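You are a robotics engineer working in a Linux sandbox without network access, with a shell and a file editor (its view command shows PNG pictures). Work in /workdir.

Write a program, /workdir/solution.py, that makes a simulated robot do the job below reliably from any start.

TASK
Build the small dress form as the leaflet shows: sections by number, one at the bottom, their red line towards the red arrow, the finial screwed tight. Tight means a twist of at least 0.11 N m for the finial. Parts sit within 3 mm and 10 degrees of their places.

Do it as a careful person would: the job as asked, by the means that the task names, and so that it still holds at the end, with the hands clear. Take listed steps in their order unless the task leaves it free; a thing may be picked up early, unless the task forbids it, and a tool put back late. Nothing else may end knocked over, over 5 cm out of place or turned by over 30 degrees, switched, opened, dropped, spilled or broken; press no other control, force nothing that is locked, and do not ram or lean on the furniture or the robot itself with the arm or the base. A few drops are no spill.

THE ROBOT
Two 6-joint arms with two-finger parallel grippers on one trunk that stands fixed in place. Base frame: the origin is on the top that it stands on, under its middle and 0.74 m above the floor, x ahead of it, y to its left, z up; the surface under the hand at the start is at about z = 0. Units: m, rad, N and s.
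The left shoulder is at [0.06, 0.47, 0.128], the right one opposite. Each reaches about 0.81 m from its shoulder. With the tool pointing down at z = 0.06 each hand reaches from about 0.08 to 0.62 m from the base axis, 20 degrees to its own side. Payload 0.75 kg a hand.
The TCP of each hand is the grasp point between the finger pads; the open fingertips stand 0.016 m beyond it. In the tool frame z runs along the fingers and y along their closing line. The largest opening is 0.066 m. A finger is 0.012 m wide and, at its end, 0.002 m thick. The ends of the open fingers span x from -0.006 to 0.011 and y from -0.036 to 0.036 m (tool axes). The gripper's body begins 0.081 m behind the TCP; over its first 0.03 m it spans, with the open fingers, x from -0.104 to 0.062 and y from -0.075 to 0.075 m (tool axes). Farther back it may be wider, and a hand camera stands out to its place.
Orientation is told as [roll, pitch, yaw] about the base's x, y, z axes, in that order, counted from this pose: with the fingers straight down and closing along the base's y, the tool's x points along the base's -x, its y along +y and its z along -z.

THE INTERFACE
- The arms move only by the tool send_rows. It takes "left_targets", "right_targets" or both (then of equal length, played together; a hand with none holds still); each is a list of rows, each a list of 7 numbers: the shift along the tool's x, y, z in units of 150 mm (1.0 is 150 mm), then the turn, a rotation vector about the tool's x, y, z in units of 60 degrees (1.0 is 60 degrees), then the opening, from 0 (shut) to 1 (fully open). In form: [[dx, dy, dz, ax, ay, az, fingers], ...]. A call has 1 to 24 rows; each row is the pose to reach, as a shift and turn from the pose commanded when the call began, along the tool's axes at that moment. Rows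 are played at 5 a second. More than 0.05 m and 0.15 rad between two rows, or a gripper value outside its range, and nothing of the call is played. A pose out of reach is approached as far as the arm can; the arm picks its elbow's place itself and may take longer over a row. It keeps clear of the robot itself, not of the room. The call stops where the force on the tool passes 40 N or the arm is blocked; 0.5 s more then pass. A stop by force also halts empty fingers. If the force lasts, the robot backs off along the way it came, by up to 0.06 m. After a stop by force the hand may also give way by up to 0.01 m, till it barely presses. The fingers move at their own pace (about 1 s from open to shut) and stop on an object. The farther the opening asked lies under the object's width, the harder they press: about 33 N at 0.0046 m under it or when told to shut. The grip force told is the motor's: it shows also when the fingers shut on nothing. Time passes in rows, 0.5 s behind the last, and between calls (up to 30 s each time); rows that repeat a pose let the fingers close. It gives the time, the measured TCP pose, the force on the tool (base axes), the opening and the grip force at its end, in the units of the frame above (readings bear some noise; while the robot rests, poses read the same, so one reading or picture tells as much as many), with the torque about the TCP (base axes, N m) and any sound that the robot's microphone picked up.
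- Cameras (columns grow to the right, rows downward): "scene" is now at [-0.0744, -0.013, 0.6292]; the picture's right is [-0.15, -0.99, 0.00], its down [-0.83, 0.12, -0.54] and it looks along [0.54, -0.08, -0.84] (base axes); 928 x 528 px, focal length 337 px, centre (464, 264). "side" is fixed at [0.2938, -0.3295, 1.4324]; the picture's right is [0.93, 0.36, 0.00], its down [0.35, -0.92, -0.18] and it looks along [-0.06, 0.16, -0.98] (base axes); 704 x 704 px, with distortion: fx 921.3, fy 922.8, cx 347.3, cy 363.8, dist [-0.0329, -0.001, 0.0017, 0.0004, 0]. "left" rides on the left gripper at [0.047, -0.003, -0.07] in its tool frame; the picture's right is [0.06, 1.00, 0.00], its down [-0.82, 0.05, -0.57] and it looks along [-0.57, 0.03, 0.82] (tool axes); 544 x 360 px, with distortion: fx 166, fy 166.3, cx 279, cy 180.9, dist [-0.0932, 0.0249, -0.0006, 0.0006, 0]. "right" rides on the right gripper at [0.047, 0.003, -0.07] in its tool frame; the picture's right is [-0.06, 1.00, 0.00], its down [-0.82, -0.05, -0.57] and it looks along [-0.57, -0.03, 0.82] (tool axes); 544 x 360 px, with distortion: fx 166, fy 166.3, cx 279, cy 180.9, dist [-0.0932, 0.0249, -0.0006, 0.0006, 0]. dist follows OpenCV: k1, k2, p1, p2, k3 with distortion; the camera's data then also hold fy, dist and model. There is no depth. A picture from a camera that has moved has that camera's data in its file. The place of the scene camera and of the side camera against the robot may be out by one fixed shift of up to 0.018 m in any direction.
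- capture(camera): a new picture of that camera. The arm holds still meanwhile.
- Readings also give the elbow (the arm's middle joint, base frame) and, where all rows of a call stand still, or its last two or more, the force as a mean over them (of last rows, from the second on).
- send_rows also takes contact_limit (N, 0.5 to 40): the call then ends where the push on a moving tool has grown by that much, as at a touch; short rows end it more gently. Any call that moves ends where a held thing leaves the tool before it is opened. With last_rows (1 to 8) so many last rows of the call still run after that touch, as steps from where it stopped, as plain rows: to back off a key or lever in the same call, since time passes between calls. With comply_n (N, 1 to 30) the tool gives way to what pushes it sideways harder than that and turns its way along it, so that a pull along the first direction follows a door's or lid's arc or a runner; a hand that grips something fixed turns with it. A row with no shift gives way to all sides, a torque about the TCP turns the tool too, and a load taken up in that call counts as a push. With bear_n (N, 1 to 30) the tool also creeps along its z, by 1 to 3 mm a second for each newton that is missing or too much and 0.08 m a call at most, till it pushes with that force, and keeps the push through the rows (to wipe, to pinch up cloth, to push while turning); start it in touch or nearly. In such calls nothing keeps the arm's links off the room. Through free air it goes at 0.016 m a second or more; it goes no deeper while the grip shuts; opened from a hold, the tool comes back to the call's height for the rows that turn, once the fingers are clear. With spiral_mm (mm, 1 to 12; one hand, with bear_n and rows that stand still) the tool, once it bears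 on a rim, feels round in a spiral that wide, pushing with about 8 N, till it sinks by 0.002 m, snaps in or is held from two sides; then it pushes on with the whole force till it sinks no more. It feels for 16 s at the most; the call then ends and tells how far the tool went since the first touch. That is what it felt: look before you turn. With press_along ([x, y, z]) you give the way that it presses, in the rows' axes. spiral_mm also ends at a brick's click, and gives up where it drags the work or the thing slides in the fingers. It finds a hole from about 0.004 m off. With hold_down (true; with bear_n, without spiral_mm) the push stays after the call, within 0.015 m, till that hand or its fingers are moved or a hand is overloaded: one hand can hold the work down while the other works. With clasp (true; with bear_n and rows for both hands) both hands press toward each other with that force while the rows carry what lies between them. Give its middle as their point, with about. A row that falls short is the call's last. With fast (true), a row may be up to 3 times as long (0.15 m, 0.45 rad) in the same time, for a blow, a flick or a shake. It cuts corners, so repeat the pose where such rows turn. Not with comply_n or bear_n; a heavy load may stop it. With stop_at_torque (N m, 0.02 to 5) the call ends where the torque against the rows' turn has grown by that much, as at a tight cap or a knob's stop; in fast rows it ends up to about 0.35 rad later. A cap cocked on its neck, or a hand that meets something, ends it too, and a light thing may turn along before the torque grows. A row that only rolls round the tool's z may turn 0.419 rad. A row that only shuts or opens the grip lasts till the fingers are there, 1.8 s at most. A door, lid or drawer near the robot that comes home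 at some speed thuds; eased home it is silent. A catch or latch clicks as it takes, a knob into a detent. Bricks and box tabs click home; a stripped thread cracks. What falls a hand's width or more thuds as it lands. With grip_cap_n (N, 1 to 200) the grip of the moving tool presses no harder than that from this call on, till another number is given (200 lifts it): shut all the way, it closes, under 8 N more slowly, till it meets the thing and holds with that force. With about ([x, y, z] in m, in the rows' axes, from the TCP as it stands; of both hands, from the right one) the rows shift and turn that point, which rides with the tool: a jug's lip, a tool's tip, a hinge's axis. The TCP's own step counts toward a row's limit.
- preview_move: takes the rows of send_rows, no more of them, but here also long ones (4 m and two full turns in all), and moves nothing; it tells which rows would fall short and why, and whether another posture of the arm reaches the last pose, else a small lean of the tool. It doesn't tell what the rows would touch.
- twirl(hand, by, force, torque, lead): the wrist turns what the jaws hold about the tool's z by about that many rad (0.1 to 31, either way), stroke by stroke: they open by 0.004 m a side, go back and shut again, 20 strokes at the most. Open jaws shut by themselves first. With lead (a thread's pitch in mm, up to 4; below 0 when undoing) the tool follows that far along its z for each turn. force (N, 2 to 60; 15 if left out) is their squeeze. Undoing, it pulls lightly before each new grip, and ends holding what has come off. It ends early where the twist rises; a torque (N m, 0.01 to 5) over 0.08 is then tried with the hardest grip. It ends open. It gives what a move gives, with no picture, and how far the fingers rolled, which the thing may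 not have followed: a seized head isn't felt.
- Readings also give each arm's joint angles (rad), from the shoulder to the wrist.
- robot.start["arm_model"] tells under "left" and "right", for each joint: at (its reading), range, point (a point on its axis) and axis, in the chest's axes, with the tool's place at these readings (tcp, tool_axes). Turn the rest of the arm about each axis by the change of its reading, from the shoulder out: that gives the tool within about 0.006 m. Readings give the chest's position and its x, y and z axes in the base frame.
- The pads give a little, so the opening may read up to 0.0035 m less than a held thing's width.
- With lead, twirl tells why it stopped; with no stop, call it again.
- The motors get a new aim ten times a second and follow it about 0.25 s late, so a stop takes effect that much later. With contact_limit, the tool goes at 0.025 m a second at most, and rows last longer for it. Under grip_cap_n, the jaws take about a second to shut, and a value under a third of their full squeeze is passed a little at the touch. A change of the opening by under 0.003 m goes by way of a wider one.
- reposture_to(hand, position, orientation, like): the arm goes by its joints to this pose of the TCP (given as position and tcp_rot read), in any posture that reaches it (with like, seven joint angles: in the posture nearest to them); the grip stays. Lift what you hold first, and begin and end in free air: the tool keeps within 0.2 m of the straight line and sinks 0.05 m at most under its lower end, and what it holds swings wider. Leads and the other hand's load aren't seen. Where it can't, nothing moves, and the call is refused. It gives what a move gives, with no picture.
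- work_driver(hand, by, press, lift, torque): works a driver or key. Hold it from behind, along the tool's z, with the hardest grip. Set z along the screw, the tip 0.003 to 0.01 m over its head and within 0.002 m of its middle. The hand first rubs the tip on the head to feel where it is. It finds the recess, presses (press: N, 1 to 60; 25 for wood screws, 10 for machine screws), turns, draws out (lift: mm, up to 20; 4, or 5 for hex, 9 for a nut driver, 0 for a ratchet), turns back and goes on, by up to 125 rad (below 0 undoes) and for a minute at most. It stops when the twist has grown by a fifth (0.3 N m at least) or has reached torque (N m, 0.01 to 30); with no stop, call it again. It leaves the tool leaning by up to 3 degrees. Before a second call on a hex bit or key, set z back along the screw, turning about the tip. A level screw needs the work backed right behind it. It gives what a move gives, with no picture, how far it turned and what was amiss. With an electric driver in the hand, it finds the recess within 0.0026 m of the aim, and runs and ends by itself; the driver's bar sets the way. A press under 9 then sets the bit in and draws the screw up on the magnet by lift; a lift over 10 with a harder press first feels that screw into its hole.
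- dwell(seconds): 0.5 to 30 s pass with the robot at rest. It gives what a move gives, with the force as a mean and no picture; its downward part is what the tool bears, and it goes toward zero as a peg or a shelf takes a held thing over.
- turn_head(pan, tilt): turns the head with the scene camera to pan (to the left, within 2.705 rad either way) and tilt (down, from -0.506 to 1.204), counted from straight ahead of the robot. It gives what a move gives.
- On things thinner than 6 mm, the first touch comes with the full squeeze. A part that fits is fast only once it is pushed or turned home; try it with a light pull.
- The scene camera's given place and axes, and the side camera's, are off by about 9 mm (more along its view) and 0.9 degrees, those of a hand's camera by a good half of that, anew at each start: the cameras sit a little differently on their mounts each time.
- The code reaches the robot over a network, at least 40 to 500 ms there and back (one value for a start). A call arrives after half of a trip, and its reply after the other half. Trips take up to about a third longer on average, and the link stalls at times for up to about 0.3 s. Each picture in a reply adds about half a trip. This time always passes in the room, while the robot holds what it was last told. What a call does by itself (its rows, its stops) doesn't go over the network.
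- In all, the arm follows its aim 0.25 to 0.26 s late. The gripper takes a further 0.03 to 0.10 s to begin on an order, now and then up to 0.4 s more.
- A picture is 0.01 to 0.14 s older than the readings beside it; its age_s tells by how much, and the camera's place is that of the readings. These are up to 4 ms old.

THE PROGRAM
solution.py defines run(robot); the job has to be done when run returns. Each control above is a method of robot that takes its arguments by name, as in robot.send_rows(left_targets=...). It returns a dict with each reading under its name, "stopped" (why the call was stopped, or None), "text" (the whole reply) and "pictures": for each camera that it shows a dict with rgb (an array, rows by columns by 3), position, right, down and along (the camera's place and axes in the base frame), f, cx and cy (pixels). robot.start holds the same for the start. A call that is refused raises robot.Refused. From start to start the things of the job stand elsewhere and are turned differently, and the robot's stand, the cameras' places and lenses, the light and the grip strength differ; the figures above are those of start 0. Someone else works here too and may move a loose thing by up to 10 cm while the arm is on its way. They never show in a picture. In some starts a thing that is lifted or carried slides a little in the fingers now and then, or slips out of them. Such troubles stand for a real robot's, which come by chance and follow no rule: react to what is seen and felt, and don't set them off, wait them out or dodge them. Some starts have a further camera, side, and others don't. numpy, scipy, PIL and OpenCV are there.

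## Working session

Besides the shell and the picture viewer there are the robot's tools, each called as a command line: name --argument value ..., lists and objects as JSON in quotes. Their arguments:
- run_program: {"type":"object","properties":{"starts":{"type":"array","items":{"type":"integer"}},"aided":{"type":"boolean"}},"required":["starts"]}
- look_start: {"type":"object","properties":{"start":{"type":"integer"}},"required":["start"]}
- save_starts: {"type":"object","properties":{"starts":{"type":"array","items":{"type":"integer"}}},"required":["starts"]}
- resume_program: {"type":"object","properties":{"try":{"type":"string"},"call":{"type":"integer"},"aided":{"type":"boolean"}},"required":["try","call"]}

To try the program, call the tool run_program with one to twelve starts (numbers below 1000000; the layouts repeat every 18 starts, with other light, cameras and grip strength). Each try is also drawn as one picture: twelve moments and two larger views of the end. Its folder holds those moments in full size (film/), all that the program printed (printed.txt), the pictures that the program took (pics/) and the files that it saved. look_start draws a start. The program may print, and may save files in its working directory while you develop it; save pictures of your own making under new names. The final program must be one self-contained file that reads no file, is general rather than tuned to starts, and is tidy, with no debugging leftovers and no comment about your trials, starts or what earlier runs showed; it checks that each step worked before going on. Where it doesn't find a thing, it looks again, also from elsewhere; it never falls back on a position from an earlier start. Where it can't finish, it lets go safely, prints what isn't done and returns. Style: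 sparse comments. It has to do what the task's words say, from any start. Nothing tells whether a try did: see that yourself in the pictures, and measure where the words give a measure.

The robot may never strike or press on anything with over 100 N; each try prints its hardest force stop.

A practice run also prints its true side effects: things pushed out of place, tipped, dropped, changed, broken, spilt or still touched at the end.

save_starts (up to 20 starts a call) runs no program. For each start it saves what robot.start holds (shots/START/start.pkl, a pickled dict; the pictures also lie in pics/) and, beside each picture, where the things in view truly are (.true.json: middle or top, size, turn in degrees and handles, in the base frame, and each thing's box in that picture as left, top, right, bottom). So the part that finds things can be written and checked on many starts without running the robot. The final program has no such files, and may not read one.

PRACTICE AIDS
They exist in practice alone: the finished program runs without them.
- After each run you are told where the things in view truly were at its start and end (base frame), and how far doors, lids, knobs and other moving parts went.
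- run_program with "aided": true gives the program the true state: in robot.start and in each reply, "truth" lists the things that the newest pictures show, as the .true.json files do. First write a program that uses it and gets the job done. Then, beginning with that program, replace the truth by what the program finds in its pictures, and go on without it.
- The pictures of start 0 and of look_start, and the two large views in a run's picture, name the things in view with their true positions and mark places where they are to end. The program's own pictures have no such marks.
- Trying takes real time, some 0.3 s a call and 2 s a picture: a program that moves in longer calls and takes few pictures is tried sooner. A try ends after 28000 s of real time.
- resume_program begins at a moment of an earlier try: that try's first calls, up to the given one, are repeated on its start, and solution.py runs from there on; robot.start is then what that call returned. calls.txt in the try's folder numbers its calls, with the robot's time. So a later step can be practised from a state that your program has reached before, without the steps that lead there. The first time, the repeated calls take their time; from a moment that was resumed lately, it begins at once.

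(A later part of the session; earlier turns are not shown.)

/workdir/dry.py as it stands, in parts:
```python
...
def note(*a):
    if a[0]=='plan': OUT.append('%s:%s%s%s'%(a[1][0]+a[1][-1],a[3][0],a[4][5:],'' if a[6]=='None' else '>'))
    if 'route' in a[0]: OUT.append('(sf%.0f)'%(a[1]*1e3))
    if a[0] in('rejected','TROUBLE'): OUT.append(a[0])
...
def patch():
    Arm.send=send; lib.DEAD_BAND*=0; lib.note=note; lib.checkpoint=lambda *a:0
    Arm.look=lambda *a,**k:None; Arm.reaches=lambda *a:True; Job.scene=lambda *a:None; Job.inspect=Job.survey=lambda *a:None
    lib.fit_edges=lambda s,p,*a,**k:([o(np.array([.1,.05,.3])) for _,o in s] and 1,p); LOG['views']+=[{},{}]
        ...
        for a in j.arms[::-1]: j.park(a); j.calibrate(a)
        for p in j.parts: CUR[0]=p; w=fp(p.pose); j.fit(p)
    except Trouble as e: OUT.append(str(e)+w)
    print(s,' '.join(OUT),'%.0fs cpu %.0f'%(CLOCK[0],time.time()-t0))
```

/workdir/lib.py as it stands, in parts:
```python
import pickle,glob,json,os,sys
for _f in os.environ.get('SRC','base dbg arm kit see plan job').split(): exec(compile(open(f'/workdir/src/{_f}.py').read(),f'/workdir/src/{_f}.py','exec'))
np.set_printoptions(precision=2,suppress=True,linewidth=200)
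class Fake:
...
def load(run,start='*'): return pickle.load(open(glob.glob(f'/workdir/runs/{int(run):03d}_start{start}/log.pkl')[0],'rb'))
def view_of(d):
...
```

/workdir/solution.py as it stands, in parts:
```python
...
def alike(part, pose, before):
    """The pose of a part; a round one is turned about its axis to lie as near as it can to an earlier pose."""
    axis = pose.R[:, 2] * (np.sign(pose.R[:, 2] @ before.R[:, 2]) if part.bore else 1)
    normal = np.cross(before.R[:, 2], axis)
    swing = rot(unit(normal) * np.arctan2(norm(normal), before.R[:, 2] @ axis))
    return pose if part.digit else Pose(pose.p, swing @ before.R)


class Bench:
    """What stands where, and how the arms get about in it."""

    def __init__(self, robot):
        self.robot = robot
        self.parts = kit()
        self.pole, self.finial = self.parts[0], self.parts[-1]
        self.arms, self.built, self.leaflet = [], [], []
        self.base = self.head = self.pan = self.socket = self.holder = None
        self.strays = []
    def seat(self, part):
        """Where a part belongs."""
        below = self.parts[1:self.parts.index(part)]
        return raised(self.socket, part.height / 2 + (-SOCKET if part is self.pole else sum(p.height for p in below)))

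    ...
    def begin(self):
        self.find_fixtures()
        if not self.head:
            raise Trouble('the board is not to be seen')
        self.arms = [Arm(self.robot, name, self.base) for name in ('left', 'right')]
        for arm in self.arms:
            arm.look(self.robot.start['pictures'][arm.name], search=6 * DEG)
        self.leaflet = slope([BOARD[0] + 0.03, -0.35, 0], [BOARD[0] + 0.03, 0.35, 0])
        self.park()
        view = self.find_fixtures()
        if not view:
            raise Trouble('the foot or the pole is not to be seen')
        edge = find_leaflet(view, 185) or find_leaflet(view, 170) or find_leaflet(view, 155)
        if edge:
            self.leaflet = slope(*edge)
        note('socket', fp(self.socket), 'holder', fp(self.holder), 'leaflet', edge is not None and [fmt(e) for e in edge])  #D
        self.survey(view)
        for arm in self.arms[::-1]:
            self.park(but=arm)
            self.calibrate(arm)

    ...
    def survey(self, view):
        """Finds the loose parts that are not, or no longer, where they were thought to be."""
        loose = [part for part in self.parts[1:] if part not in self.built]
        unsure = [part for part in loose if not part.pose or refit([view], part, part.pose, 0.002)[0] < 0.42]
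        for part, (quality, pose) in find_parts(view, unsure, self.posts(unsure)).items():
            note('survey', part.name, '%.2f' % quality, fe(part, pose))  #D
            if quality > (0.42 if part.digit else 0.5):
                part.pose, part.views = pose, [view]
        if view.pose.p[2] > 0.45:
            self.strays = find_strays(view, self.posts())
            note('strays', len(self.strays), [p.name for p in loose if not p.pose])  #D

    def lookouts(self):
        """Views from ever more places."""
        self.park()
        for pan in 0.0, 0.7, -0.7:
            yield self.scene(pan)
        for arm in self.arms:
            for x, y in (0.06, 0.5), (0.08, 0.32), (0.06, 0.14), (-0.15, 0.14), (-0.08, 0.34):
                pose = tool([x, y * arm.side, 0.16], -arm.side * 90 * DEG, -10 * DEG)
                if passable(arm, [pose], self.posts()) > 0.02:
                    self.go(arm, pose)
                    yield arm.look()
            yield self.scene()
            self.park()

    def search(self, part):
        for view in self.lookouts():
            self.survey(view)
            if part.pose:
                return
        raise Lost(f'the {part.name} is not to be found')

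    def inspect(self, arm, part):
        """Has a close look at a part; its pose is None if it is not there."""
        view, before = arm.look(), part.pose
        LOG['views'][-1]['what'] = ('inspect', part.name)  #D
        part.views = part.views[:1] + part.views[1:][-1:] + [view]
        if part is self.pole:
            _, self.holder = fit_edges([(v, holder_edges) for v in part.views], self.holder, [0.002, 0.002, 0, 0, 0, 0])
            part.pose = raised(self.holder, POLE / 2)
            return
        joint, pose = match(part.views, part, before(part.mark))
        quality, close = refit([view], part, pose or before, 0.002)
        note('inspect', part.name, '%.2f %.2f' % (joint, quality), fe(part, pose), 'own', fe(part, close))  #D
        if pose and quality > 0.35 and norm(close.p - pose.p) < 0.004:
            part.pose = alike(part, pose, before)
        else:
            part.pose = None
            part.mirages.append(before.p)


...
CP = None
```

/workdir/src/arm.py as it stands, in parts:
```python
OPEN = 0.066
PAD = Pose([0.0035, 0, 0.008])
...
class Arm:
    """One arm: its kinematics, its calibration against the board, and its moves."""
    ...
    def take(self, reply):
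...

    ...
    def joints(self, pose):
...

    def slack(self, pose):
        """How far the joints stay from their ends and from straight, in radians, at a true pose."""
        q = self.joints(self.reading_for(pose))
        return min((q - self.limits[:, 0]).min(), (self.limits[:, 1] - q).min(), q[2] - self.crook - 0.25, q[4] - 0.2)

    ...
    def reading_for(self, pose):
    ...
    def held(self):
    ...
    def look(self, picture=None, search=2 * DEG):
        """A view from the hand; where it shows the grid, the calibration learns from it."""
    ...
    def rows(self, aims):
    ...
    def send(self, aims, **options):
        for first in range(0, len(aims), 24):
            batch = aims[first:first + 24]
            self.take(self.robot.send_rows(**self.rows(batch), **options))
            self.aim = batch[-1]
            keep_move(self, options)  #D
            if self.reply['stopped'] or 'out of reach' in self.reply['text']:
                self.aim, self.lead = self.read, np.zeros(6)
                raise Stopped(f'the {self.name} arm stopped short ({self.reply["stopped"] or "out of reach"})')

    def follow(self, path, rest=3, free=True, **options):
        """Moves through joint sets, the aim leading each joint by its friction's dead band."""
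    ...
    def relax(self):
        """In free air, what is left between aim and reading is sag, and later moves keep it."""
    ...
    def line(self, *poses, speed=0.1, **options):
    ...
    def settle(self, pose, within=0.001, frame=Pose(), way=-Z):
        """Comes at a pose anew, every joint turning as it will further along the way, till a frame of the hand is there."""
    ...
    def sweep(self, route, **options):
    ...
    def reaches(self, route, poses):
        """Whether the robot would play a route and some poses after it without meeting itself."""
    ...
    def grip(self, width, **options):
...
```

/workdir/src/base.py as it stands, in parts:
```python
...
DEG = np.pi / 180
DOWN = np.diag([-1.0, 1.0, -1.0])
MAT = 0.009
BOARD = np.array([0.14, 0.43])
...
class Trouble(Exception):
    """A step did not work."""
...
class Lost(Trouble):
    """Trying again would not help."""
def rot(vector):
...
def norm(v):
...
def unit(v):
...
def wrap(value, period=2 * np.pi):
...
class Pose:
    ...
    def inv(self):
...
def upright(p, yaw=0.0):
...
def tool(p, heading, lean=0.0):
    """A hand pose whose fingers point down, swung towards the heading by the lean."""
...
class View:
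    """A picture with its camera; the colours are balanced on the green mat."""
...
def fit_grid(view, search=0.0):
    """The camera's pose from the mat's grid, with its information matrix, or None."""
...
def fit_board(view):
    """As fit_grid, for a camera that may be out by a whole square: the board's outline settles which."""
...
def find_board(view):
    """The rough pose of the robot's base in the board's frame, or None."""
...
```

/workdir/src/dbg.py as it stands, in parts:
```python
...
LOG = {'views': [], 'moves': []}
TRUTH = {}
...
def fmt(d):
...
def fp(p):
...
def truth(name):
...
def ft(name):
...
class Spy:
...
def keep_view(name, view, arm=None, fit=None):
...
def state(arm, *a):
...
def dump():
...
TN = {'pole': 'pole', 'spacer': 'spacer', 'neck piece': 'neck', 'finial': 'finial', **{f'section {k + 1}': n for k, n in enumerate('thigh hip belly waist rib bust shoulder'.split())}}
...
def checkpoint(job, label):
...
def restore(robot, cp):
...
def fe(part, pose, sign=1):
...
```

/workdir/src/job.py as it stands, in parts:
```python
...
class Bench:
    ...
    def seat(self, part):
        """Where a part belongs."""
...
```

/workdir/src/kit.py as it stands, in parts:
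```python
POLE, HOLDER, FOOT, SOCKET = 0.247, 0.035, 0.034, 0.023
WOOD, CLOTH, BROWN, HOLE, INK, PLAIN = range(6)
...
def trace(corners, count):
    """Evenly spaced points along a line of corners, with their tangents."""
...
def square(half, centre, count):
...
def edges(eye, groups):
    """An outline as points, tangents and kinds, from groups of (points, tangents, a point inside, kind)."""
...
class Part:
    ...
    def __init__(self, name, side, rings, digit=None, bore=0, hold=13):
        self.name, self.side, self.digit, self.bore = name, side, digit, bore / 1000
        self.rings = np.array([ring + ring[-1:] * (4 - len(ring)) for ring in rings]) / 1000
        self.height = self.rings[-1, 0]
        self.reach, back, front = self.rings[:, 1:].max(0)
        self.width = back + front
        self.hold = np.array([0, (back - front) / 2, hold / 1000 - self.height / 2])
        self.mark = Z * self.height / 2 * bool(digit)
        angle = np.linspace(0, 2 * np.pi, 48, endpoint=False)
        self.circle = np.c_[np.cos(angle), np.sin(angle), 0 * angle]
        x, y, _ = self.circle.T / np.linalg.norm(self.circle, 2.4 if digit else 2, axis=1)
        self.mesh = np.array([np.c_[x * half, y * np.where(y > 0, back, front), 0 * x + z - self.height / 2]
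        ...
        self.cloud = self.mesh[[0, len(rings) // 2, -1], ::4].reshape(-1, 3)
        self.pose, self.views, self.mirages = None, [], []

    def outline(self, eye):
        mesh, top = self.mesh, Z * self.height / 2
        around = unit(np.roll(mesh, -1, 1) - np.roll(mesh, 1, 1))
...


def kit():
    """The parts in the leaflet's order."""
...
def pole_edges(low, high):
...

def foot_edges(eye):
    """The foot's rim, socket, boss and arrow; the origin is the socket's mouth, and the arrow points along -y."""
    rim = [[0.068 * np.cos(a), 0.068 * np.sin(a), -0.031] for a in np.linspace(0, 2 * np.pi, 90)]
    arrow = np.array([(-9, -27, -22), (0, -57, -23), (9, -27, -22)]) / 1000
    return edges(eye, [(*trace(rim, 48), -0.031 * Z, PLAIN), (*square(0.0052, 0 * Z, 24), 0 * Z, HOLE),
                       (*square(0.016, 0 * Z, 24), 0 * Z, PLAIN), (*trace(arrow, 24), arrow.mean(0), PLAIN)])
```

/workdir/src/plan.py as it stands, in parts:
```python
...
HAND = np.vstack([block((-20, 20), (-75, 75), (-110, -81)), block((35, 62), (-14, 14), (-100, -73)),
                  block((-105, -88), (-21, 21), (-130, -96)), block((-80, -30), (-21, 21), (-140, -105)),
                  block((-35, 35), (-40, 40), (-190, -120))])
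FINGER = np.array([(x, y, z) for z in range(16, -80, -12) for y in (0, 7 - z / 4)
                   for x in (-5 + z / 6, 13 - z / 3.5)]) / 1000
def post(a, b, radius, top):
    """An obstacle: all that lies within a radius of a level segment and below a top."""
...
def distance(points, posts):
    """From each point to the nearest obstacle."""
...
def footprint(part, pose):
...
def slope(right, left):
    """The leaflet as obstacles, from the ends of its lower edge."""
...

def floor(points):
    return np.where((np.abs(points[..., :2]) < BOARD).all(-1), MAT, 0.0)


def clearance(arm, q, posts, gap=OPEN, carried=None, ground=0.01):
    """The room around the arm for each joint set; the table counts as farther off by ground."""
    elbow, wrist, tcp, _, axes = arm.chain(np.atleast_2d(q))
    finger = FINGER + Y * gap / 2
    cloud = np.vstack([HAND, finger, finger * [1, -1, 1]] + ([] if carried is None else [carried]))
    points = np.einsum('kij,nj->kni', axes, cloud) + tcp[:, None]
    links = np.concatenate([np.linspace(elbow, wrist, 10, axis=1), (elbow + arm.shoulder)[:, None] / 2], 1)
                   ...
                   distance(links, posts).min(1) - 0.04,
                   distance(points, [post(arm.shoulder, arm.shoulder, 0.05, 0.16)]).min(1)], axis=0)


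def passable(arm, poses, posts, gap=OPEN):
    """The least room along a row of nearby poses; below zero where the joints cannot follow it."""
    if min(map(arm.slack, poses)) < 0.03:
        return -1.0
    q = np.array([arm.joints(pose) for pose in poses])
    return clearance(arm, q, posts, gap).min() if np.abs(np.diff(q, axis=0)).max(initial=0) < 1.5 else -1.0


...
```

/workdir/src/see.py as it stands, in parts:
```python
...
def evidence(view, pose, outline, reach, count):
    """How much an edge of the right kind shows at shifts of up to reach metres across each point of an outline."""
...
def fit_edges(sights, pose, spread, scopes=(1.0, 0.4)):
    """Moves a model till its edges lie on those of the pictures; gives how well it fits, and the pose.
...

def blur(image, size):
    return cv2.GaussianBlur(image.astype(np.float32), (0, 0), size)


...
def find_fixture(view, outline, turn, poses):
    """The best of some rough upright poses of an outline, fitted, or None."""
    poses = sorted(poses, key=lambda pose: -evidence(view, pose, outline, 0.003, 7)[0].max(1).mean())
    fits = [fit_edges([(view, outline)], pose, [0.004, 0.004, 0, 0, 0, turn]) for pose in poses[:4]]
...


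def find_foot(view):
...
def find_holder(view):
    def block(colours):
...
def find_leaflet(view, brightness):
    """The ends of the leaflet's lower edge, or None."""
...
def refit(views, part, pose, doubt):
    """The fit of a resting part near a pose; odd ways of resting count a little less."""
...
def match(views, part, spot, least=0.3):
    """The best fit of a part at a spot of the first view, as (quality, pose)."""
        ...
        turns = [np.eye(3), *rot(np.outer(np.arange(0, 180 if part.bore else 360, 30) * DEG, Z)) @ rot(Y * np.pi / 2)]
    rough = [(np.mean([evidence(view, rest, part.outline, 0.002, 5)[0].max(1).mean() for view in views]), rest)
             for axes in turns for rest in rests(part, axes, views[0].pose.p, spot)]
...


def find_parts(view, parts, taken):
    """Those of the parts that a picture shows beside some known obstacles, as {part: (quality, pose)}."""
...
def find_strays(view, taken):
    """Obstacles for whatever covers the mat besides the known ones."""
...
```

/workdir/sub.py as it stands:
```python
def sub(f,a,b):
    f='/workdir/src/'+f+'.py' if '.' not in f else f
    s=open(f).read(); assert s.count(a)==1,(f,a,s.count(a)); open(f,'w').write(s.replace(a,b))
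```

View /workdir/v/a.png

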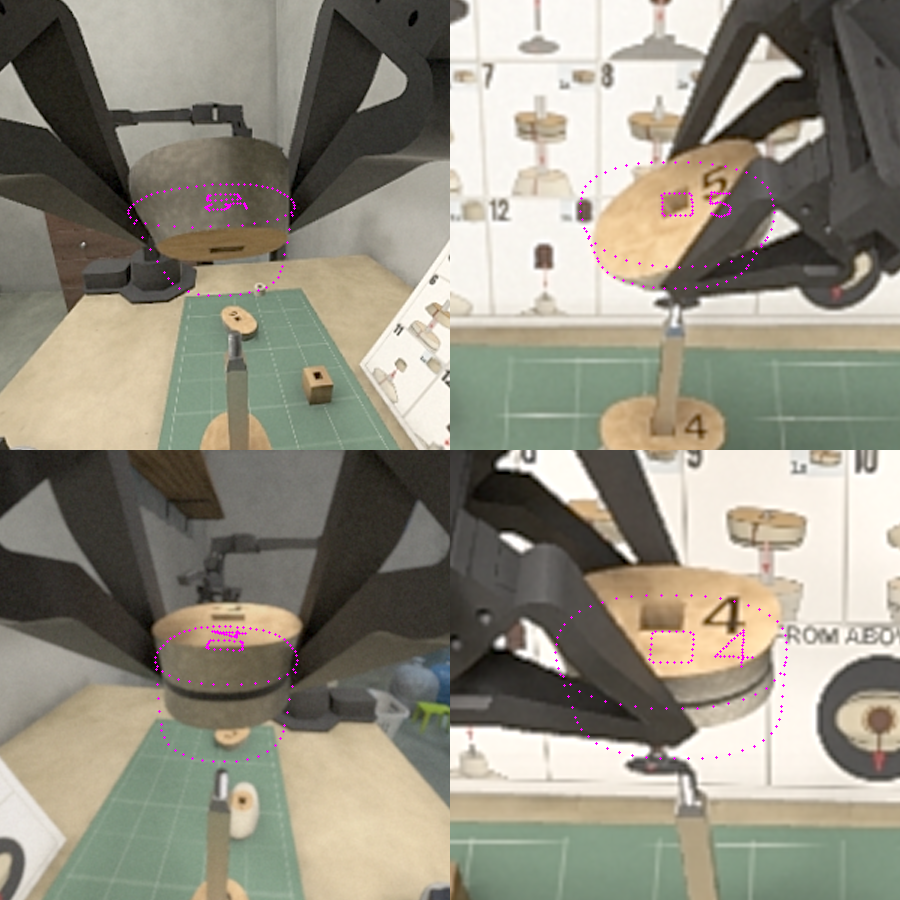

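```bash
cd /workdir && for s in 1 7 12 17; do echo == $s; grep -v "settle\|look \[" runs/019_start$s/printed.txt | grep -B3 "CHECKPOINT threaded" | grep "probe\|tip" | cut -c17-140; grep -h "stroke\|stopped at" runs/019_start$s/printed.txt | sed 's/.*stopped at.*| / stop /; s/.*stroke \([0-9]*\) .*\] \([-0-9.]*\) (true \(.*\) yaw \(.*\) tilt.*yaw \(.*\) tilt.*yaw \(.*\) tilt.*/\1 T\2 \3 \4 \5 \6;/' | awk '$1=="stop"||$1>19||$1==0' | tr '\n' ' '; echo; done
```

```text
== 1
probe [0.5 -1.0 -5.3 | 1.4 -0.1 -0.6] [4.5 8.4 7.2] <0.8 -0.6 -0.3 t1/0>
0 T0.25 [-49.0 1.0 278.0] 14 -93 -90; 20 T0.25 [-53.0 1.0 272.0] -174 -93 -90; 21 T0.41 [-51.0 0.0 272.0] 109 -95 -90;  stop 0.1 0.5 -35.8] 22 T0.23 [-50.0 0.0 272.0] 112 -93 -90; 23 T0.44 [-60.0 -5.0 272.0] 112 -92 -91;  stop -0.0 1.2 -36.1] 24 T0.26 [-51.0 -1.0 272.0] 115 -89 -91;  stop -0.2 0.8 -35.1] 25 T0.22 [-51.0 -1.0 272.0] 115 -89 -91; 
== 7
probe [1.8 1.2 -5.7 | 0.9 0.0 -0.6] [0.3 0.9 9.1] <1.2 -0.9 -0.7 t1/0>
0 T0.18 [-50.0 1.0 278.0] 34 176 -90; 20 T0.23 [-51.0 0.0 272.0] -154 176 -90; 21 T0.31 [-52.0 0.0 272.0] 129 176 -90;  stop 0.4 -0.4 -35.2] 22 T0.20 [-51.0 0.0 272.0] 133 179 -90;  stop 0.3 -0.2 -44.6] 23 T0.20 [-51.0 0.0 272.0] 132 178 -90;  stop -0.0 0.4 -39.0] 24 T0.13 [-51.0 0.0 272.0] 132 179 -90;  stop 0.1 0.4 -38.7] 25 T0.23 [-51.0 0.0 272.0] 132 178 -90; 
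== 12
probe [0.1 -0.0 -4.6 | 0.9 -0.2 -0.4] [5.6 7.3 7.6] <0.8 -0.9 0.4 t1/0>
0 T0.24 [-50.0 1.0 278.0] 16 -93 -90; 20 T0.22 [-52.0 0.0 272.0] -174 -94 -90; 21 T0.43 [-52.0 0.0 272.0] 111 -95 -90;  stop 0.2 0.4 -45.0] 22 T0.22 [-51.0 0.0 272.0] 116 -90 -90;  stop -0.1 -0.1 -44.5] 23 T0.23 [-51.0 0.0 272.0] 116 -91 -90;  stop -0.2 0.2 -44.4] 24 T0.24 [-51.0 0.0 272.0] 116 -90 -90;  stop -0.0 0.3 -44.5] 25 T0.27 [-51.0 0.0 272.0] 115 -91 -90; 
== 17
probe [1.5 1.8 -5.0 | 1.0 0.1 -0.3] [2.4 3.1 9.9] <0.5 -0.6 0.0 t1/0>
0 T0.26 [-50.0 0.0 278.0] 172 176 -90; 20 T0.22 [-52.0 0.0 272.0] -22 176 -90;  stop 0.6 -1.2 -78.1] 21 T0.23 [-51.0 0.0 272.0] -91 178 -90;  stop 0.7 -0.5 -16.8] 22 T0.24 [-50.0 0.0 272.0] -91 177 -90;  stop -0.3 -0.6 -31.3] 23 T0.23 [-51.0 0.0 272.0] -88 -180 -90;  stop 0.2 -0.7 -17.7] 24 T0.21 [-50.0 0.0 272.0] -91 177 -90;  stop 0.2 -0.6 -16.7] 25 T0.14 [-50.0 0.0 272.0] -91 177 -90; 
```

```bash
cd /workdir && export OMP_NUM_THREADS=1 && grep -h "plan spacer" runs/019_start{1,6}/printed.txt runs/018_start1/printed.txt | cut -c1-150; grep -h "pole end" runs/019*/printed.txt | cut -c17-; cat > t.py <<'E'
from lib import *
K=kit()
for s in 1,6:
    L=load(19,s)
    for d in L['views']:
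        if d.get('what')==('inspect','spacer'):
            v=view_of(d); print(s,d['call'],'finger dir',d['tcp'][1][:,2],[ (t['yaw'],t['tilt']) for n,t in TRUTH.items() if 'spacer' in n])
print([t for n,t in TRUTH.items() if 'spacer' in n])
for s in 1,7,12:
    L=load(19,s); j=restore(Fake(s),L['cp'][min(L['cp'])]); o=[]
    V=[d for d in L['views'] if d.get('what',[0])[0]=='placed']
    for a,b in zip(V[::2],V[1::2]):
        i=[p.name for p in j.parts].index(a['what'][1])
        if i==10: continue
        p=j.parts[i+1]; q,P=fit_edges([(view_of(v),p.outline) for v in (a,b)],j.seat(p),[.002,.002,.002,0,0,.1]); o.append('%.2f/%.0f'%(q,(P.p-j.seat(p).p)[2]*1e3))
    print(s,*o)
E
python3 t.py
```

```text
  57   134s v21 plan spacer [159.0 -273.8 22.1] yaw 178.9 tilt 100.2 right lean 90 spot [-30.0 -150.0 24.0] yaw -180.0 tilt 90.0
  60   140s v22 plan spacer [166.8 -276.8 14.7] yaw 63.0 tilt 89.9 right lean 56 spot [30.0 -90.0 29.0] yaw 50.0 tilt 0.0
  72   165s v23 plan spacer [30.0 -90.0 29.0] yaw 50.0 tilt 0.0 right lean 56 spot None
  60   128s v23 plan spacer [160.1 -250.1 22.1] yaw -160.4 tilt 76.7 right lean 34 spot [-90.0 -270.0 29.0] yaw -123.3 tilt 0.0
  63   135s v24 plan spacer [165.6 -252.7 14.4] yaw -92.5 tilt 90.0 right lean 56 spot [-90.0 -270.0 29.0] yaw 56.2 tilt 0.0
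  76   167s v25 plan spacer [-90.0 -270.0 29.0] yaw 56.2 tilt 0.0 right lean 56 spot None
  53   121s v21 plan spacer [159.2 -274.1 22.0] yaw 178.3 tilt 100.2 right lean 90 spot [-60.0 -150.0 24.0] yaw -0.0 tilt 90.0
  56   127s v22 plan spacer [166.6 -276.7 14.7] yaw 90.8 tilt 90.0 right lean 56 spot [-60.0 -120.0 29.0] yaw 90.2 tilt 0.0
  68   150s v23 plan spacer [-60.0 -120.0 29.0] yaw 90.2 tilt 0.0 right lean 56 spot None
pole end [2.1 -0.2 21.2 | -0.3 -0.3 0.1] moved [-0.2 0.6 -0.7 | -0.0 0.1 -0.0] 0.63 <1.1 -0.2 -0.3 t0/1>
pole end [4.0 -0.8 24.4 | -0.8 -0.8 0.2] moved [-0.2 0.2 -2.0 | -0.1 0.0 0.0] 0.65 <0.8 0.1 -2.2 t1/1>
pole end [-0.6 -0.2 18.5 | -0.0 -0.2 0.0] moved [0.4 0.1 -1.4 | 0.1 -0.3 0.0] 0.58 <0.8 -0.1 -1.0 t0/0>
pole end [0.3 -0.6 21.9 | -0.4 0.5 0.3] moved [-0.9 -0.0 -0.6 | -0.0 0.6 0.0] 0.57 <0.3 0.4 -0.6 t1/1>
pole end [-1.0 0.6 17.9 | 0.3 0.2 0.1] moved [-0.0 -0.4 -0.2 | -0.2 -0.0 0.0] 0.56 <0.5 0.2 -0.6 t0/0>
pole end [0.0 -2.3 18.1 | 0.0 0.6 0.3] moved [-0.2 -0.2 -1.1 | 0.3 0.1 -0.0] 0.57 <0.2 -0.2 -1.4 t1/1>
pole end [-2.4 1.0 15.5 | 0.6 0.8 -0.0] moved [-0.4 -0.6 -0.6 | 0.0 0.6 0.0] 0.57 <1.1 -1.1 -2.0 t1/1>
pole end [2.4 1.6 24.1 | -0.6 -0.6 0.3] moved [-0.4 1.0 0.2 | -0.2 -0.0 0.0] 0.65 <0.3 1.1 0.6 t1/1>
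1 59 finger dir [-0.19 -0.01 -0.98] [(92.0, 90)]
1 62 finger dir [-0.56 -0.02 -0.83] [(92.0, 90)]
1 75 finger dir [-0.81  0.16 -0.56] [(-151.0, 0)]
6 62 finger dir [ 0.67 -0.09 -0.74] [(87.0, 90)]
6 66 finger dir [ 0.56 -0.03 -0.83] [(87.0, 90)]
6 78 finger dir [ 0.74  0.36 -0.57] [(-63.0, 180)]
[{'name': 'wooden spacer', 'centre': [0.195, -0.218, 0.029], 'size': [0.03, 0.03, 0.04], 'yaw': -63.0, 'tilt': 180, 'foot_top_z': [0.009, 0.049]}]
1 0.11/-0 0.13/-0 0.16/1 0.19/-7 0.15/-6 0.14/-1 0.13/2 0.12/2 0.21/-6 0.11/1
7 0.12/1 0.13/-3 0.18/-4 0.13/-4 0.10/4 0.13/-3 0.14/-1 0.13/6 0.22/-3 0.08/2
12 0.12/-0 0.11/2 0.14/-0 0.14/1 0.12/1 0.12/0 0.13/2 0.14/1 0.21/-3 0.13/4
```

```bash
cd /workdir && export OMP_NUM_THREADS=1 && cat > t.py <<'E'
from lib import *
def rim(eye):
    p,t,k=foot_edges(eye); m=p[:,2]<-.01; return p[m],t[m],k[m]
for s in 1,7,17:
    L=load(19,s); j=restore(Fake(s),L['cp'][min(L['cp'])]); 
    V=[view_of(d) for d in L['views'][4:] if d['name']=='scene']
    for o in foot_edges,rim:
        R=[fit_edges([(v,o)],j.socket,[.003,.003,0,0,0,.05]) for v in V]
        D=np.array([(P-j.socket)[[0,1,5]]*[1e3,1e3,1/DEG] for q,P in R]); print(s,'q',min(q for q,_ in R).round(2),max(q for q,_ in R).round(2),D.mean(0),D.std(0),np.abs(D).max(0))
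    print([fit_edges([(v,foot_edges)],j.socket+np.array([.03,.02,0]),[.003,.003,0,0,0,.05])[0].round(2) for v in V[::5]])
E
python3 t.py
```

```text
1 q 0.5 0.64 [0.42 0.33 0.8 ] [1.42 0.45 0.72] [3.74 1.5  2.67]
1 q 0.64 0.72 [ 0.32 -0.33  0.09] [1.43 0.21 0.26] [3.4  0.72 0.65]
[np.float32(0.34), np.float32(0.34), np.float32(0.3), np.float32(0.37), np.float32(0.37)]
7 q 0.46 0.6 [-0.44 -0.11 -0.31] [0.84 0.22 0.31] [2.63 0.48 0.89]
7 q 0.58 0.66 [ 0.3  -0.2  -0.29] [1.31 0.22 0.27] [3.13 0.68 0.99]
[np.float32(0.23), np.float32(0.25), np.float32(0.26), np.float32(0.23), np.float32(0.26)]
17 q 0.43 0.6 [-0.14 -0.19 -0.13] [1.14 0.4  0.43] [2.9  1.1  1.24]
17 q 0.57 0.66 [ 0.07 -0.04  0.06] [0.97 0.07 0.14] [1.99 0.13 0.41]
[np.float32(0.22), np.float32(0.2), np.float32(0.24), np.float32(0.24), np.float32(0.23)]
```

```bash
cd /workdir && export OMP_NUM_THREADS=1 && cat > t.py <<'E'
from lib import *
def rim(eye):
    p,t,k=foot_edges(eye); m=(p[:,2]<-.01)&((p[:,2]>-.03)|(np.abs(t@unit(eye*[1,1,0]))>.85)); return p[m],t[m],k[m]
for s in 1,7,17,8,12,6:
    L=load(19,s); j=restore(Fake(s),L['cp'][min(L['cp'])]); 
    V=[view_of(d) for d in L['views'][3:] if d['name']=='scene']
    for o in rim,:
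        R=[fit_edges([(v,o)],j.socket,[.003,.003,0,0,0,.05]) for v in V]
        D=np.array([(P-j.socket)[[0,1,5]]*[1e3,1e3,1/DEG] for q,P in R]); print(s,fp(j.socket),'q',min(q for q,_ in R).round(2),max(q for q,_ in R).round(2),D.mean(0),D.std(0),np.abs(D).max(0), max([fit_edges([(v,rim)],j.socket+np.array([.03,.02,0]),[.003,.003,0,0,0,.05])[0].round(2) for v in V[::5]]))
E
python3 t.py
```

```text
1 [-50.4 0.2 43.0] yaw -90.2 tilt 0.0 q 0.73 0.74 [ 0.17 -0.31  0.08] [0.11 0.08 0.13] [0.49 0.47 0.32] 0.43
7 [-50.2 0.1 43.0] yaw -90.0 tilt 0.0 q 0.65 0.7 [ 0.24 -0.07 -0.12] [0.2  0.08 0.12] [0.54 0.22 0.4 ] 0.34
17 [-50.1 0.1 43.0] yaw -90.0 tilt 0.0 q 0.68 0.7 [0.19 0.02 0.11] [0.12 0.07 0.1 ] [0.43 0.16 0.29] 0.27
8 [-49.8 0.2 43.0] yaw -89.7 tilt 0.0 q 0.74 0.75 [-0.   -0.05 -0.04] [0.2  0.11 0.17] [0.53 0.32 0.62] 0.39
12 [-50.4 0.1 43.0] yaw -89.8 tilt 0.0 q 0.73 0.74 [ 0.6  -0.14 -0.11] [0.24 0.1  0.19] [1.16 0.27 0.51] 0.33
6 [-50.0 0.2 43.0] yaw -89.9 tilt 0.0 q 0.7 0.71 [ 0.29 -0.13 -0.01] [0.09 0.07 0.08] [0.51 0.23 0.2 ] 0.31
```

```bash
cd /workdir && export OMP_NUM_THREADS=1 && python3 - <<'E'
from sub import sub
# kit
sub('kit','''def foot_edges(eye):
    """The foot's rim, socket, boss and arrow; the origin is the socket's mouth, and the arrow points along -y."""
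    rim = [[0.068 * np.cos(a), 0.068 * np.sin(a), -0.031] for a in np.linspace(0, 2 * np.pi, 90)]
    arrow = np.array([(-9, -27, -22), (0, -57, -23), (9, -27, -22)]) / 1000
    return edges(eye, [(*trace(rim, 48), -0.031 * Z, PLAIN), (*square(0.0052, 0 * Z, 24), 0 * Z, HOLE),
                       (*square(0.016, 0 * Z, 24), 0 * Z, PLAIN), (*trace(arrow, 24), arrow.mean(0), PLAIN)])
''','''def foot_edges(eye, bare=True):
    """The foot's rim, arrow, socket and boss; the origin is the socket's mouth, and the arrow points along -y."""
    rim, tangents = trace([[0.068 * np.cos(a), 0.068 * np.sin(a), -0.031] for a in np.linspace(0, 2 * np.pi, 90)], 48)
    used = bare | (np.abs(tangents @ unit(eye * [1, 1, 0])) > 0.85)
    arrow = np.array([(-9, -27, -22), (0, -57, -23), (9, -27, -22)]) / 1000
    socket = [(*square(0.0052, 0 * Z, 24), 0 * Z, HOLE), (*square(0.016, 0 * Z, 24), 0 * Z, PLAIN)]
    return edges(eye, [(rim[used], tangents[used], -0.031 * Z, PLAIN), (*trace(arrow, 24), arrow.mean(0), PLAIN),
                       *socket * bare])
''')
sub('kit',"self.pose, self.views, self.mirages = None, [], []","self.pose, self.last_seen, self.views, self.mirages = None, None, [], []")
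sub('kit','''    def outline(self, eye):
        mesh, top''','''    def found_at(self, pose):
        """Where both ends look alike, a lying part counts as toppled from where it stood, or off the board."""
        last = self.last_seen or Pose([*np.clip(pose.p[:2], 0.02 - BOARD, BOARD - 0.02), 0])
        upward = Z + (last.R[:, 2] if last.tilt > 0.8 else unit((pose.p - last.p) * [1, 1, 0]))
        self.pose = self.last_seen = pose @ Pose(R=DOWN) if self.bore and pose.R[:, 2] @ upward < 0 else pose

    def outline(self, eye):
        mesh, top''')
# see
sub('see','''def blur(image, size):''','''def rough_fit(sights, pose, reach):
    return np.mean([evidence(view, pose, outline, reach, 5)[0].max(1).mean() for view, outline in sights])


def fit_held(sights, pose, spread, pad, step):
    """As fit_edges, for a thing between the finger pads, where it may have slid, or swung about the closing line."""
    slides = np.linspace(-0.012, 0.012, 5)
    poses = [pad @ Pose([x, 0, z], rot(Y * swing * DEG)) @ pad.inv @ pose
             for swing in range(-60, 61, step) for x in slides for z in slides]
    poses.sort(key=lambda other: -rough_fit(sights, other, 0.003))
    kept = fit_edges(sights, pose, spread)
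    slipped = max((fit_edges(sights, other, spread) for other in poses[:4]), key=lambda fit: fit[0])
    return slipped if slipped[0] > kept[0] + 0.02 else kept


def blur(image, size):''')
sub('see',"-evidence(view, pose, outline, 0.003, 7)[0].max(1).mean())","-rough_fit([(view, outline)], pose, 0.003))")
sub('see',"""[(np.mean([evidence(view, rest, part.outline, 0.002, 5)[0].max(1).mean() for view in views]), rest)""","""[(rough_fit([(view, part.outline) for view in views], rest, 0.002), rest)""")
# arm
sub('arm','''    def slack(self, pose):
        """How far the joints stay from their ends and from straight, in radians, at a true pose."""
        q = self.joints(self.reading_for(pose))''','''    def slack(self, read):
        """How far the joints stay from their ends and from straight, in radians."""
        q = self.joints(read)''')
sub('arm','''            self.take(self.robot.send_rows(**self.rows(batch), **options))
''','''            try:
                self.take(self.robot.send_rows(**self.rows(batch), **options))
            except self.robot.Refused as refusal:
                self.relax()
                raise Trouble(f'a move was refused ({refusal})')
''')
# plan
sub('plan','''def clearance(arm, q''','''def hand_points(gap):
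    finger = FINGER + Y * gap / 2
    return np.vstack([HAND, finger, finger * [1, -1, 1]])


def off_floor(pose):
    """A hand pose, raised as far as needed for the open fingertips to clear the board and the table."""
    tips = pose(block((-2, 8.5), (-35, 35), (16, 16)))
    return pose + Z * max((floor(tips) - tips[:, 2]).max() + 0.0005, 0)


def clearance(arm, q''')
sub('plan','''    finger = FINGER + Y * gap / 2
    cloud = np.vstack([HAND, finger, finger * [1, -1, 1]] + ([] if carried is None else [carried]))
''','''    cloud = hand_points(gap) if carried is None else np.vstack([hand_points(gap), carried])
''')
sub('plan','''distance(points, [post(arm.shoulder, arm.shoulder, 0.05, 0.16)]).min(1)], axis=0)''','''distance(points, pedestal(arm)).min(1) + 0.015], axis=0)''')
sub('plan','''def floor(points):''','''def pedestal(arm):
    """The room round an arm's own base that the robot keeps its hand out of."""
    return [post(arm.shoulder, arm.shoulder, 0.115, 0.085), post(arm.shoulder, arm.shoulder, 0.065, 0.175)]


def floor(points):''')
sub('plan','''    if min(map(arm.slack, poses)) < 0.03:
        return -1.0
''','''    for read in map(arm.reading_for, poses):
        if arm.slack(read) < 0.03 or distance(read(hand_points(gap)), pedestal(arm)).min() < 0:
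            return -1.0
''')
E
cat > src/bench.py <<'E'
def raised(pose, rise):
    return pose + Z * rise


def alike(part, pose, before):
    """The pose of a part; a round one is turned about its axis to lie as near as it can to an earlier pose."""
    normal = np.cross(before.R[:, 2], pose.R[:, 2])
    swing = rot(unit(normal) * np.arctan2(norm(normal), before.R[:, 2] @ pose.R[:, 2]))
    return pose if part.digit else Pose(pose.p, swing @ before.R)


class Bench:
    """What stands where, and how the arms get about in it."""

    def __init__(self, robot):
        self.robot = robot
        self.parts = kit()
        self.pole, self.finial = self.parts[0], self.parts[-1]
        self.arms, self.built, self.strays = [], [], []
        self.leaflet = slope([BOARD[0] + 0.03, -0.35, 0], [BOARD[0] + 0.03, 0.35, 0])
        self.base = self.head = self.pan = self.socket = self.holder = None

    def seat(self, part):
        """Where a part belongs."""
        below = self.parts[1:self.parts.index(part)]
        return raised(self.socket, part.height / 2 + (-SOCKET if part is self.pole else sum(p.height for p in below)))

    def posts(self, without=()):
        found = [post(self.base.p - 0.1 * X, self.base.p - 0.04 * X, 0.05, 0.5), *self.leaflet]
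        if self.socket:
            mouth = self.socket.p
            found += [post(mouth, mouth, 0.068, mouth[2] - 0.02), post(mouth, mouth, 0.022, mouth[2])]
        if self.holder:
            found.append(post(self.holder.p, self.holder.p, 0.022, MAT + HOLDER))
        return found + [footprint(part, part.pose) for part in self.parts if part.pose and part not in without]

    def route(self, arm, pose):
        others = [post(other.shoulder, other.pose.p, 0.08, 0.7) for other in self.arms if other is not arm]
        return route(arm, pose, self.posts() + others)

    def go(self, arm, pose, **options):
        arm.sweep(self.route(arm, pose), **options)

    def park(self, but=None):
        for arm in self.arms:
            home = tool((arm.shoulder + [0.24, 0.03 * arm.side, 0]) * [1, 1, 0] + 0.22 * Z, -arm.side * 45 * DEG)
            if arm is not but and norm(arm.pose.p - home.p) > 0.05:
                self.go(arm, home, rest=0)

    def scene(self, pan=0.0):
        turned, self.pan = pan != self.pan, pan
        if turned:
            self.robot.turn_head(pan=pan, tilt=1.1)
        view = View(self.robot.capture(camera='scene')['pictures']['scene'])
        self.base = self.base or find_board(view)
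        if self.base:
            view.pose = (self.head or self.base) @ view.told
            fit = fit_board(view) if turned or not self.head else fit_grid(view)
            if fit:
                view.pose, self.head = fit[0], fit[0] @ view.told.inv
        keep_view('scene', view)  #D
        return view

    def find_fixtures(self):
        for pan in 0.0, 0.7, -0.7:
            view = self.scene(pan)
            if self.head:
                self.socket, self.holder = find_foot(view) or self.socket, find_holder(view) or self.holder
            if self.holder:
                self.pole.pose, self.pole.views = raised(self.holder, POLE / 2), [view]
            if self.socket and self.holder:
                return view

    def begin(self):
        if not self.arms:
            self.find_fixtures()
            if not self.head:
                raise Trouble('the board is not to be seen')
            self.arms = [Arm(self.robot, name, self.base) for name in ('left', 'right')]
            for arm in self.arms:
                arm.look(self.robot.start['pictures'][arm.name], search=6 * DEG)
        self.park()
        view = self.find_fixtures()
        if not view:
            raise Trouble('the foot or the pole is not to be seen')
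        edge = find_leaflet(view, 185) or find_leaflet(view, 170) or find_leaflet(view, 155)
        if edge:
            self.leaflet = slope(*edge)
        note('socket', fp(self.socket), 'holder', fp(self.holder), 'leaflet', edge and [fmt(e) for e in edge])  #D
        self.survey(view)
        for arm in self.arms[::-1]:
            self.park(but=arm)
            self.calibrate(arm)

    def calibrate(self, arm):
        for x, y, z, heading, lean in ((-0.03, 0.32, 0.13, -70, 0), (-0.05, 0.3, 0.13, 90, 0), (-0.03, 0.3, 0.13, 180, 0),
                                       (-0.07, 0.2, 0.12, 90, 45), (-0.07, 0.03, 0.12, 90, 45), (-0.06, 0.03, 0.28, 90, 48)):
            pose = tool([x, y * arm.side, z], -arm.side * heading * DEG, lean * DEG)
            if passable(arm, [pose], self.posts()) > 0.02:
                self.go(arm, pose)
                arm.look(search=6 * DEG)

    def watch_foot(self, view):
        """Follows the foot, and what is built on it, if it has shifted."""
        sights = [(view, lambda eye: foot_edges(eye, bare=False))]
        quality, pose = fit_edges(sights, self.socket, [0.003, 0.003, 0, 0, 0, 0.05])
        if quality < 0.5:
            quality, pose = fit_edges(sights, find_foot(view) or pose, [0.003, 0.003, 0, 0, 0, 0.05])
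        if quality > 0.5 and norm((pose - self.socket) * [1, 1, 1, 0, 0, 0.05]) > 0.0013:
            note('FOOT MOVED %.2f' % quality, fmt(pose - self.socket), fp(pose), ft('foot'))  #D
            for part in self.built:
                part.pose = pose @ self.socket.inv @ part.pose
            self.socket = pose

    def survey(self, view):
        """Finds the loose parts that are not, or no longer, where they were thought to be."""
        if self.pole not in self.built and not self.pole.pose:
            self.find_pole(view)
        loose = [part for part in self.parts[1:] if part not in self.built]
        unsure = [part for part in loose if not part.pose or refit([view], part, part.pose, 0.002)[0] < 0.42]
        for part, (quality, pose) in find_parts(view, unsure, self.posts(unsure)).items():
            note('survey', part.name, '%.2f' % quality, fe(part, pose))  #D
            if quality > (0.45 if part.digit else 0.5):
                part.found_at(pose)
                part.views = [view]
        if view.pose.p[2] > 0.45:
            self.strays = find_strays(view, self.posts())
            if len(self.strays) > 8: note('strays', len(self.strays), [p.name for p in loose if not p.pose])  #D

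    def find_pole(self, view):
        quality, pose = fit_edges([(view, pole_edges(0.06, POLE))], self.holder, [0.002, 0.002, 0, 0.02, 0.02, 0])
        note('pole in holder? %.2f' % quality, ft('pole'))  #D
        if quality > 0.4:
            self.pole.pose, self.pole.views = raised(self.holder, POLE / 2), [view]

    def lookouts(self):
        """Views from ever more places."""
        self.park()
        for pan in 0.0, 0.7, -0.7:
            yield self.scene(pan)
        for arm in self.arms:
            for x, y in (0.06, 0.5), (0.08, 0.32), (0.06, 0.14), (-0.15, 0.14), (-0.08, 0.34):
                pose = tool([x, y * arm.side, 0.16], -arm.side * 90 * DEG, -10 * DEG)
                if passable(arm, [pose], self.posts()) > 0.02:
                    self.go(arm, pose)
                    yield arm.look()
            yield self.scene()
            self.park()

    def search(self, part):
        for view in self.lookouts():
            self.survey(view)
            if part.pose:
                return
        raise Lost(f'the {part.name} is not to be found')

    def inspect(self, arm, part):
        """Has a close look at a part; its pose is None if it is not there."""
        view, before = arm.look(), part.pose
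        LOG['views'][-1]['what'] = ('inspect', part.name)  #D
        part.views = part.views[:1] + part.views[1:][-1:] + [view]
        if part is self.pole:
            _, self.holder = fit_edges([(v, holder_edges) for v in part.views], self.holder, [0.002, 0.002, 0, 0, 0, 0])
            part.pose = raised(self.holder, POLE / 2)
            return
        joint, pose = match(part.views, part, before(part.mark))
        quality, close = refit([view], part, pose or before, 0.002)
        note('inspect', part.name, '%.2f %.2f' % (joint, quality), fe(part, pose), 'own', fe(part, close))  #D
        if pose and quality > 0.35 and norm(close.p - pose.p) < 0.004:
            part.found_at(pose)
            part.pose = alike(part, part.pose, before)
        else:
            part.pose = None
            part.mirages.append(before.p)

    def view_form(self):
        """Views of the form from a hand's camera and from the scene camera."""
        views = []
        arm = min(self.arms, key=lambda arm: norm(arm.pose.p - self.socket.p))
        pose = tool(self.socket.p + [0, 0.08 * arm.side, 0.24], -arm.side * 90 * DEG, 36 * DEG)
        if passable(arm, [pose], self.posts()) > 0.01:
            self.go(arm, pose)
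            views.append(arm.look())
        self.park()
        views.append(self.scene())
        self.watch_foot(views[-1])
        return views

    def seated(self, part, rise=0.0):
        """Looks whether a part is in its place, or above it by some rise, and keeps the books on it."""
        views, seat = self.view_form(), raised(self.seat(part), rise)
        LOG['views'][-1]['what'] = LOG['views'][-2]['what'] = ('placed', part.name)  #D
        if part is self.pole:
            quality, pose = fit_edges([(view, pole_edges(0.04, POLE)) for view in views], raised(self.socket, -SOCKET),
                                      [0, 0, 0, 0.02, 0.02, 0])
            pose = pose @ Pose(Z * POLE / 2)
        else:
            quality, pose = fit_edges([(view, part.outline) for view in views], seat, [0.002, 0.002, 0.003, 0, 0, 0.1])
        pose = alike(part, pose, seat)
        miss = pose - seat
        note('PLACED', part.name, '%.2f' % quality, fmt(miss), 'true', fe(part, seat, -1), 'pole', ft('pole'))  #D
        there = quality > 0.3 and abs(miss[2]) < (0.009 if part is self.finial else 0.005) and abs(miss[5]) < 12 * DEG
        self.built = self.parts[:self.parts.index(part) + there]
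        part.pose, self.pole.views = pose if there else None, views
        self.survey(views[-1])
        return there
E
cat > src/job.py <<'E'
LEANS = 42, 48, 56
PITCH, THREAD = 0.001, 0.006
TIGHT = 0.12
FEELS = (0, 0), (0, 0), (1, 0), (-1, 0), (0, 1), (0, -1)


def grasp(part, turn, lean):
    """A hand pose in the part's frame, from angles in degrees."""
    return tool(part.hold, turn * DEG, lean * DEG) @ PAD.inv


class Job(Bench):
    """The steps of the leaflet."""

    def room_to_fit(self, arm, part, hand):
        """The least room for a hand on the way down to a part's seat."""
        seat = self.seat(part)
        rise = 0.04 if part is self.pole else self.socket.p[2] - SOCKET + POLE + 0.05 - seat.p[2]
        return passable(arm, [raised(seat @ hand, r) for r in np.linspace(0, rise, 6)], self.posts([part, *self.parts[1:]]))

    def fitting_grasp(self, arm, part):
        """The turn and lean with which an arm can bring a part to its seat, or None."""
        turn = 180 * (self.socket.inv(arm.shoulder)[0] > 0)
        for lean in [54] if part in (self.pole, self.finial) else LEANS:
            if self.room_to_fit(arm, part, grasp(part, turn, lean)) > 0.012:
                return turn, lean

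    def can_pick(self, arm, part, hand, room=0.003):
        return passable(arm, [hand, raised(hand, 0.025), raised(hand, 0.05)], self.posts([part])) > room

    def free_spots(self, arm, part, axes):
        """Poses in which the part would rest on the board, turned about the vertical from some axes."""
        posts, height = self.posts([part]) + self.strays, MAT - (part.cloud @ axes[2]).min()
        spots = [Pose([x, y * arm.side, height], rot(Z * turn * DEG) @ axes) for x in np.arange(-0.09, 0.1, 0.03)
                 for y in np.arange(-0.06, 0.37, 0.03) for turn in range(-180, 180, 20)]
        best = Pose(self.socket.p + Y * arm.side * 0.15, axes)
        spots.sort(key=lambda spot: norm((spot - best) * [1, 1, 0, 0, 0, 0.12]))
        return (spot for spot in spots if distance(spot(part.cloud), posts).min() > 0.015)

    def grasps(self, arm, part, pose, leans):
        """The grasps with which an arm can lift a part from a pose, as (turn, hand pose in the part's frame)."""
        sideways = np.arctan2(pose.R[2, 1], pose.R[2, 0]) / DEG
        turns = ((0, 180) if part.digit else range(0, 360, 90) if part is self.pole else
                 (sideways, sideways + 180) if pose.tilt > 10 * DEG else range(0, 360, 15))
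        for lean in leans:
            hands = [(turn, grasp(part, turn, lean)) for turn in turns]
            for turn, hand in sorted(hands, key=lambda h: norm(arm.joints(pose @ h[1])[[3, 5]])):
                if self.can_pick(arm, part, pose @ hand):
                    yield turn, hand

    def plans(self, part):
        """Ways to get on with a part, as (action, arm, hand pose in the part's frame, where to take it or None)."""
        arms = sorted(self.arms, key=lambda arm: norm(arm.shoulder - part.pose.p))
        for arm in arms:
            fitting = self.fitting_grasp(arm, part)
            if not fitting:
                continue
            if part.pose.tilt < 4 * DEG:
                for turn, hand in self.grasps(arm, part, part.pose, sorted({fitting[1], LEANS[-1]})):
                    if turn == fitting[0] or not part.digit:
                        yield self.pick, arm, hand, None
            spots = (spot for spot in self.free_spots(arm, part, self.socket.R)
                     if part is not self.pole and self.can_pick(arm, part, spot @ grasp(part, *fitting), 0.01))
            spots = list(itertools.islice(spots, 12))
            for turn, hand in self.grasps(arm, part, part.pose, (0, 15, -15, 30, -34, 45, -45, 56)):
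                swivel = upright(0 * Z, 0 if part.digit else (fitting[0] - turn) * DEG)
                spot = next((spot for spot in spots if self.can_pick(arm, part, spot @ swivel @ hand)), None)
                if spot:
                    yield self.pick, arm, hand, spot @ swivel
        leans = (90, -90, 70, -70, 110, -110) if part.pose.tilt > 0.8 else (0, 15, -15, 30, -34, 45)
        for arm in arms:
            for turn, hand in self.grasps(arm, part, part.pose, leans):
                spot = self.resting_spot(arm, part, hand)
                if spot:
                    yield self.pick, arm, hand, spot
        if part.digit:
            yield from self.drags(arms[0], part)

    def drags(self, arm, part):
        """Plans to draw a section that no hand can grip into the open, with a fingertip in its hole."""
        posts, points = self.posts([part]), part.pose(part.cloud)
        least = min(distance(points, posts).min(), 0.004) - 0.001
        for length, angle in itertools.product((0.04, 0.07, 0.1), range(0, 360, 30)):
            step = length * rot(Z * angle * DEG)[0]
            if (distance(np.linspace(points, points + step, 6), posts).min() < least
                    or part.pose.p[2] < part.height / 2 + 0.003 and floor(points + step).any()
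                    or not all(any(self.grasps(arm, part, part.pose + step * share, (0, 30))) for share in (0.5, 1))):
                continue
            hands = [tool(part.pose(part.mark) - 0.006 * Z, heading * DEG, lean * DEG) @ Pose([corner, 0, 0.016]).inv
                     for lean, corner in ((30, 0.0085), (-30, -0.002)) for heading in range(0, 360, 30)]
            for hand in sorted(hands, key=lambda hand: -hand.R[:, 2] @ step):
                if passable(arm, [raised(hand, 0.05), hand, hand + step, raised(hand + step, 0.05)], posts) > 0:
                    yield self.drag, arm, part.pose.inv @ hand, part.pose + step

    def resting_spot(self, arm, part, hand):
        """Where a hand can lay a part down: upright if the hand holds it from above, else tipped or on its side."""
        axes = upright(0 * Z, -arm.side * 90 * DEG - np.arctan2(-hand.R[0, 1], hand.R[1, 1])).R
        excess = np.pi - hand.tilt - LEANS[-1] * DEG
        hinge = unit(np.cross(Z, axes @ hand.R[:, 2]))
        if part is self.pole or excess > 12 * DEG and not part.digit:
            axes = rot(hinge * np.pi / 2) @ axes
            axes = rot(Z * (arm.side * np.pi / 2 - np.arctan2(axes[1, 2], axes[0, 2]))) @ axes
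        elif excess > 0:
            axes = rot(hinge * excess) @ axes
        return next((spot for spot in self.free_spots(arm, part, axes)
                     if self.can_pick(arm, part, off_floor(spot @ hand))), None)

    def fetch(self, part):
        """Takes a part up as it must be held at the pole, setting it down to grip it anew where needed."""
        for _ in range(8):
            if not part.pose:
                self.search(part)
            before = part.pose
            for action, arm, hand, spot in itertools.islice(self.plans(part), 60):
                self.park(but=arm)
                target = before @ hand
                with contextlib.suppress(Trouble):
                    route = self.route(arm, target + self.approach(part, target) * -0.05)
                    if arm.reaches(route, [target, target + 0.005 * unit(arm.shoulder - target.p), target]):
                        break
                note('rejected', arm.name, 'lean %.0f' % (180 - hand.tilt / DEG))  #D
            else:
                raise Lost(f'no hand can get at the {part.name}')
            note('plan', part.name, fp(part.pose), arm.name, 'lean %.0f' % (180 - hand.tilt / DEG), action.__name__, fp(spot))  #D
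            arm.sweep(route)
            self.inspect(arm, part)
            if (part.pose and norm((part.pose - before) * [1, 1, 1, 0.06, 0.06, 0.06]) < 0.012
                    and self.can_pick(arm, part, part.pose @ hand, -0.002)):
                action(arm, part, hand, spot)
                if arm.load:
                    return arm
        raise Trouble(f'the {part.name} could not be gripped')

    def approach(self, part, target):
        """The way that a hand comes at a part: level at the standing pole, else from above."""
        return unit(target.R[:, 2] * [1, 1, 0]) if part is self.pole and part.pose.tilt < 0.5 else -Z

    def pick(self, arm, part, hand, spot):
        target = off_floor(part.pose @ hand)
        way = self.approach(part, target)
        arm.line(target + way * -0.028, speed=0.06)
        arm.settle(target + way * -0.028, 0.002 if part.digit else 0.004, way=way)
        arm.line(target, speed=0.04, free=False)
        if (target.p - arm.pose.p) @ way > 0.007:
            state(arm, 'blocked', fmt(target - arm.pose))  #D
            raise Trouble(f'the fingers do not get round the {part.name}')
        arm.settle(target, 0.002, way=way)
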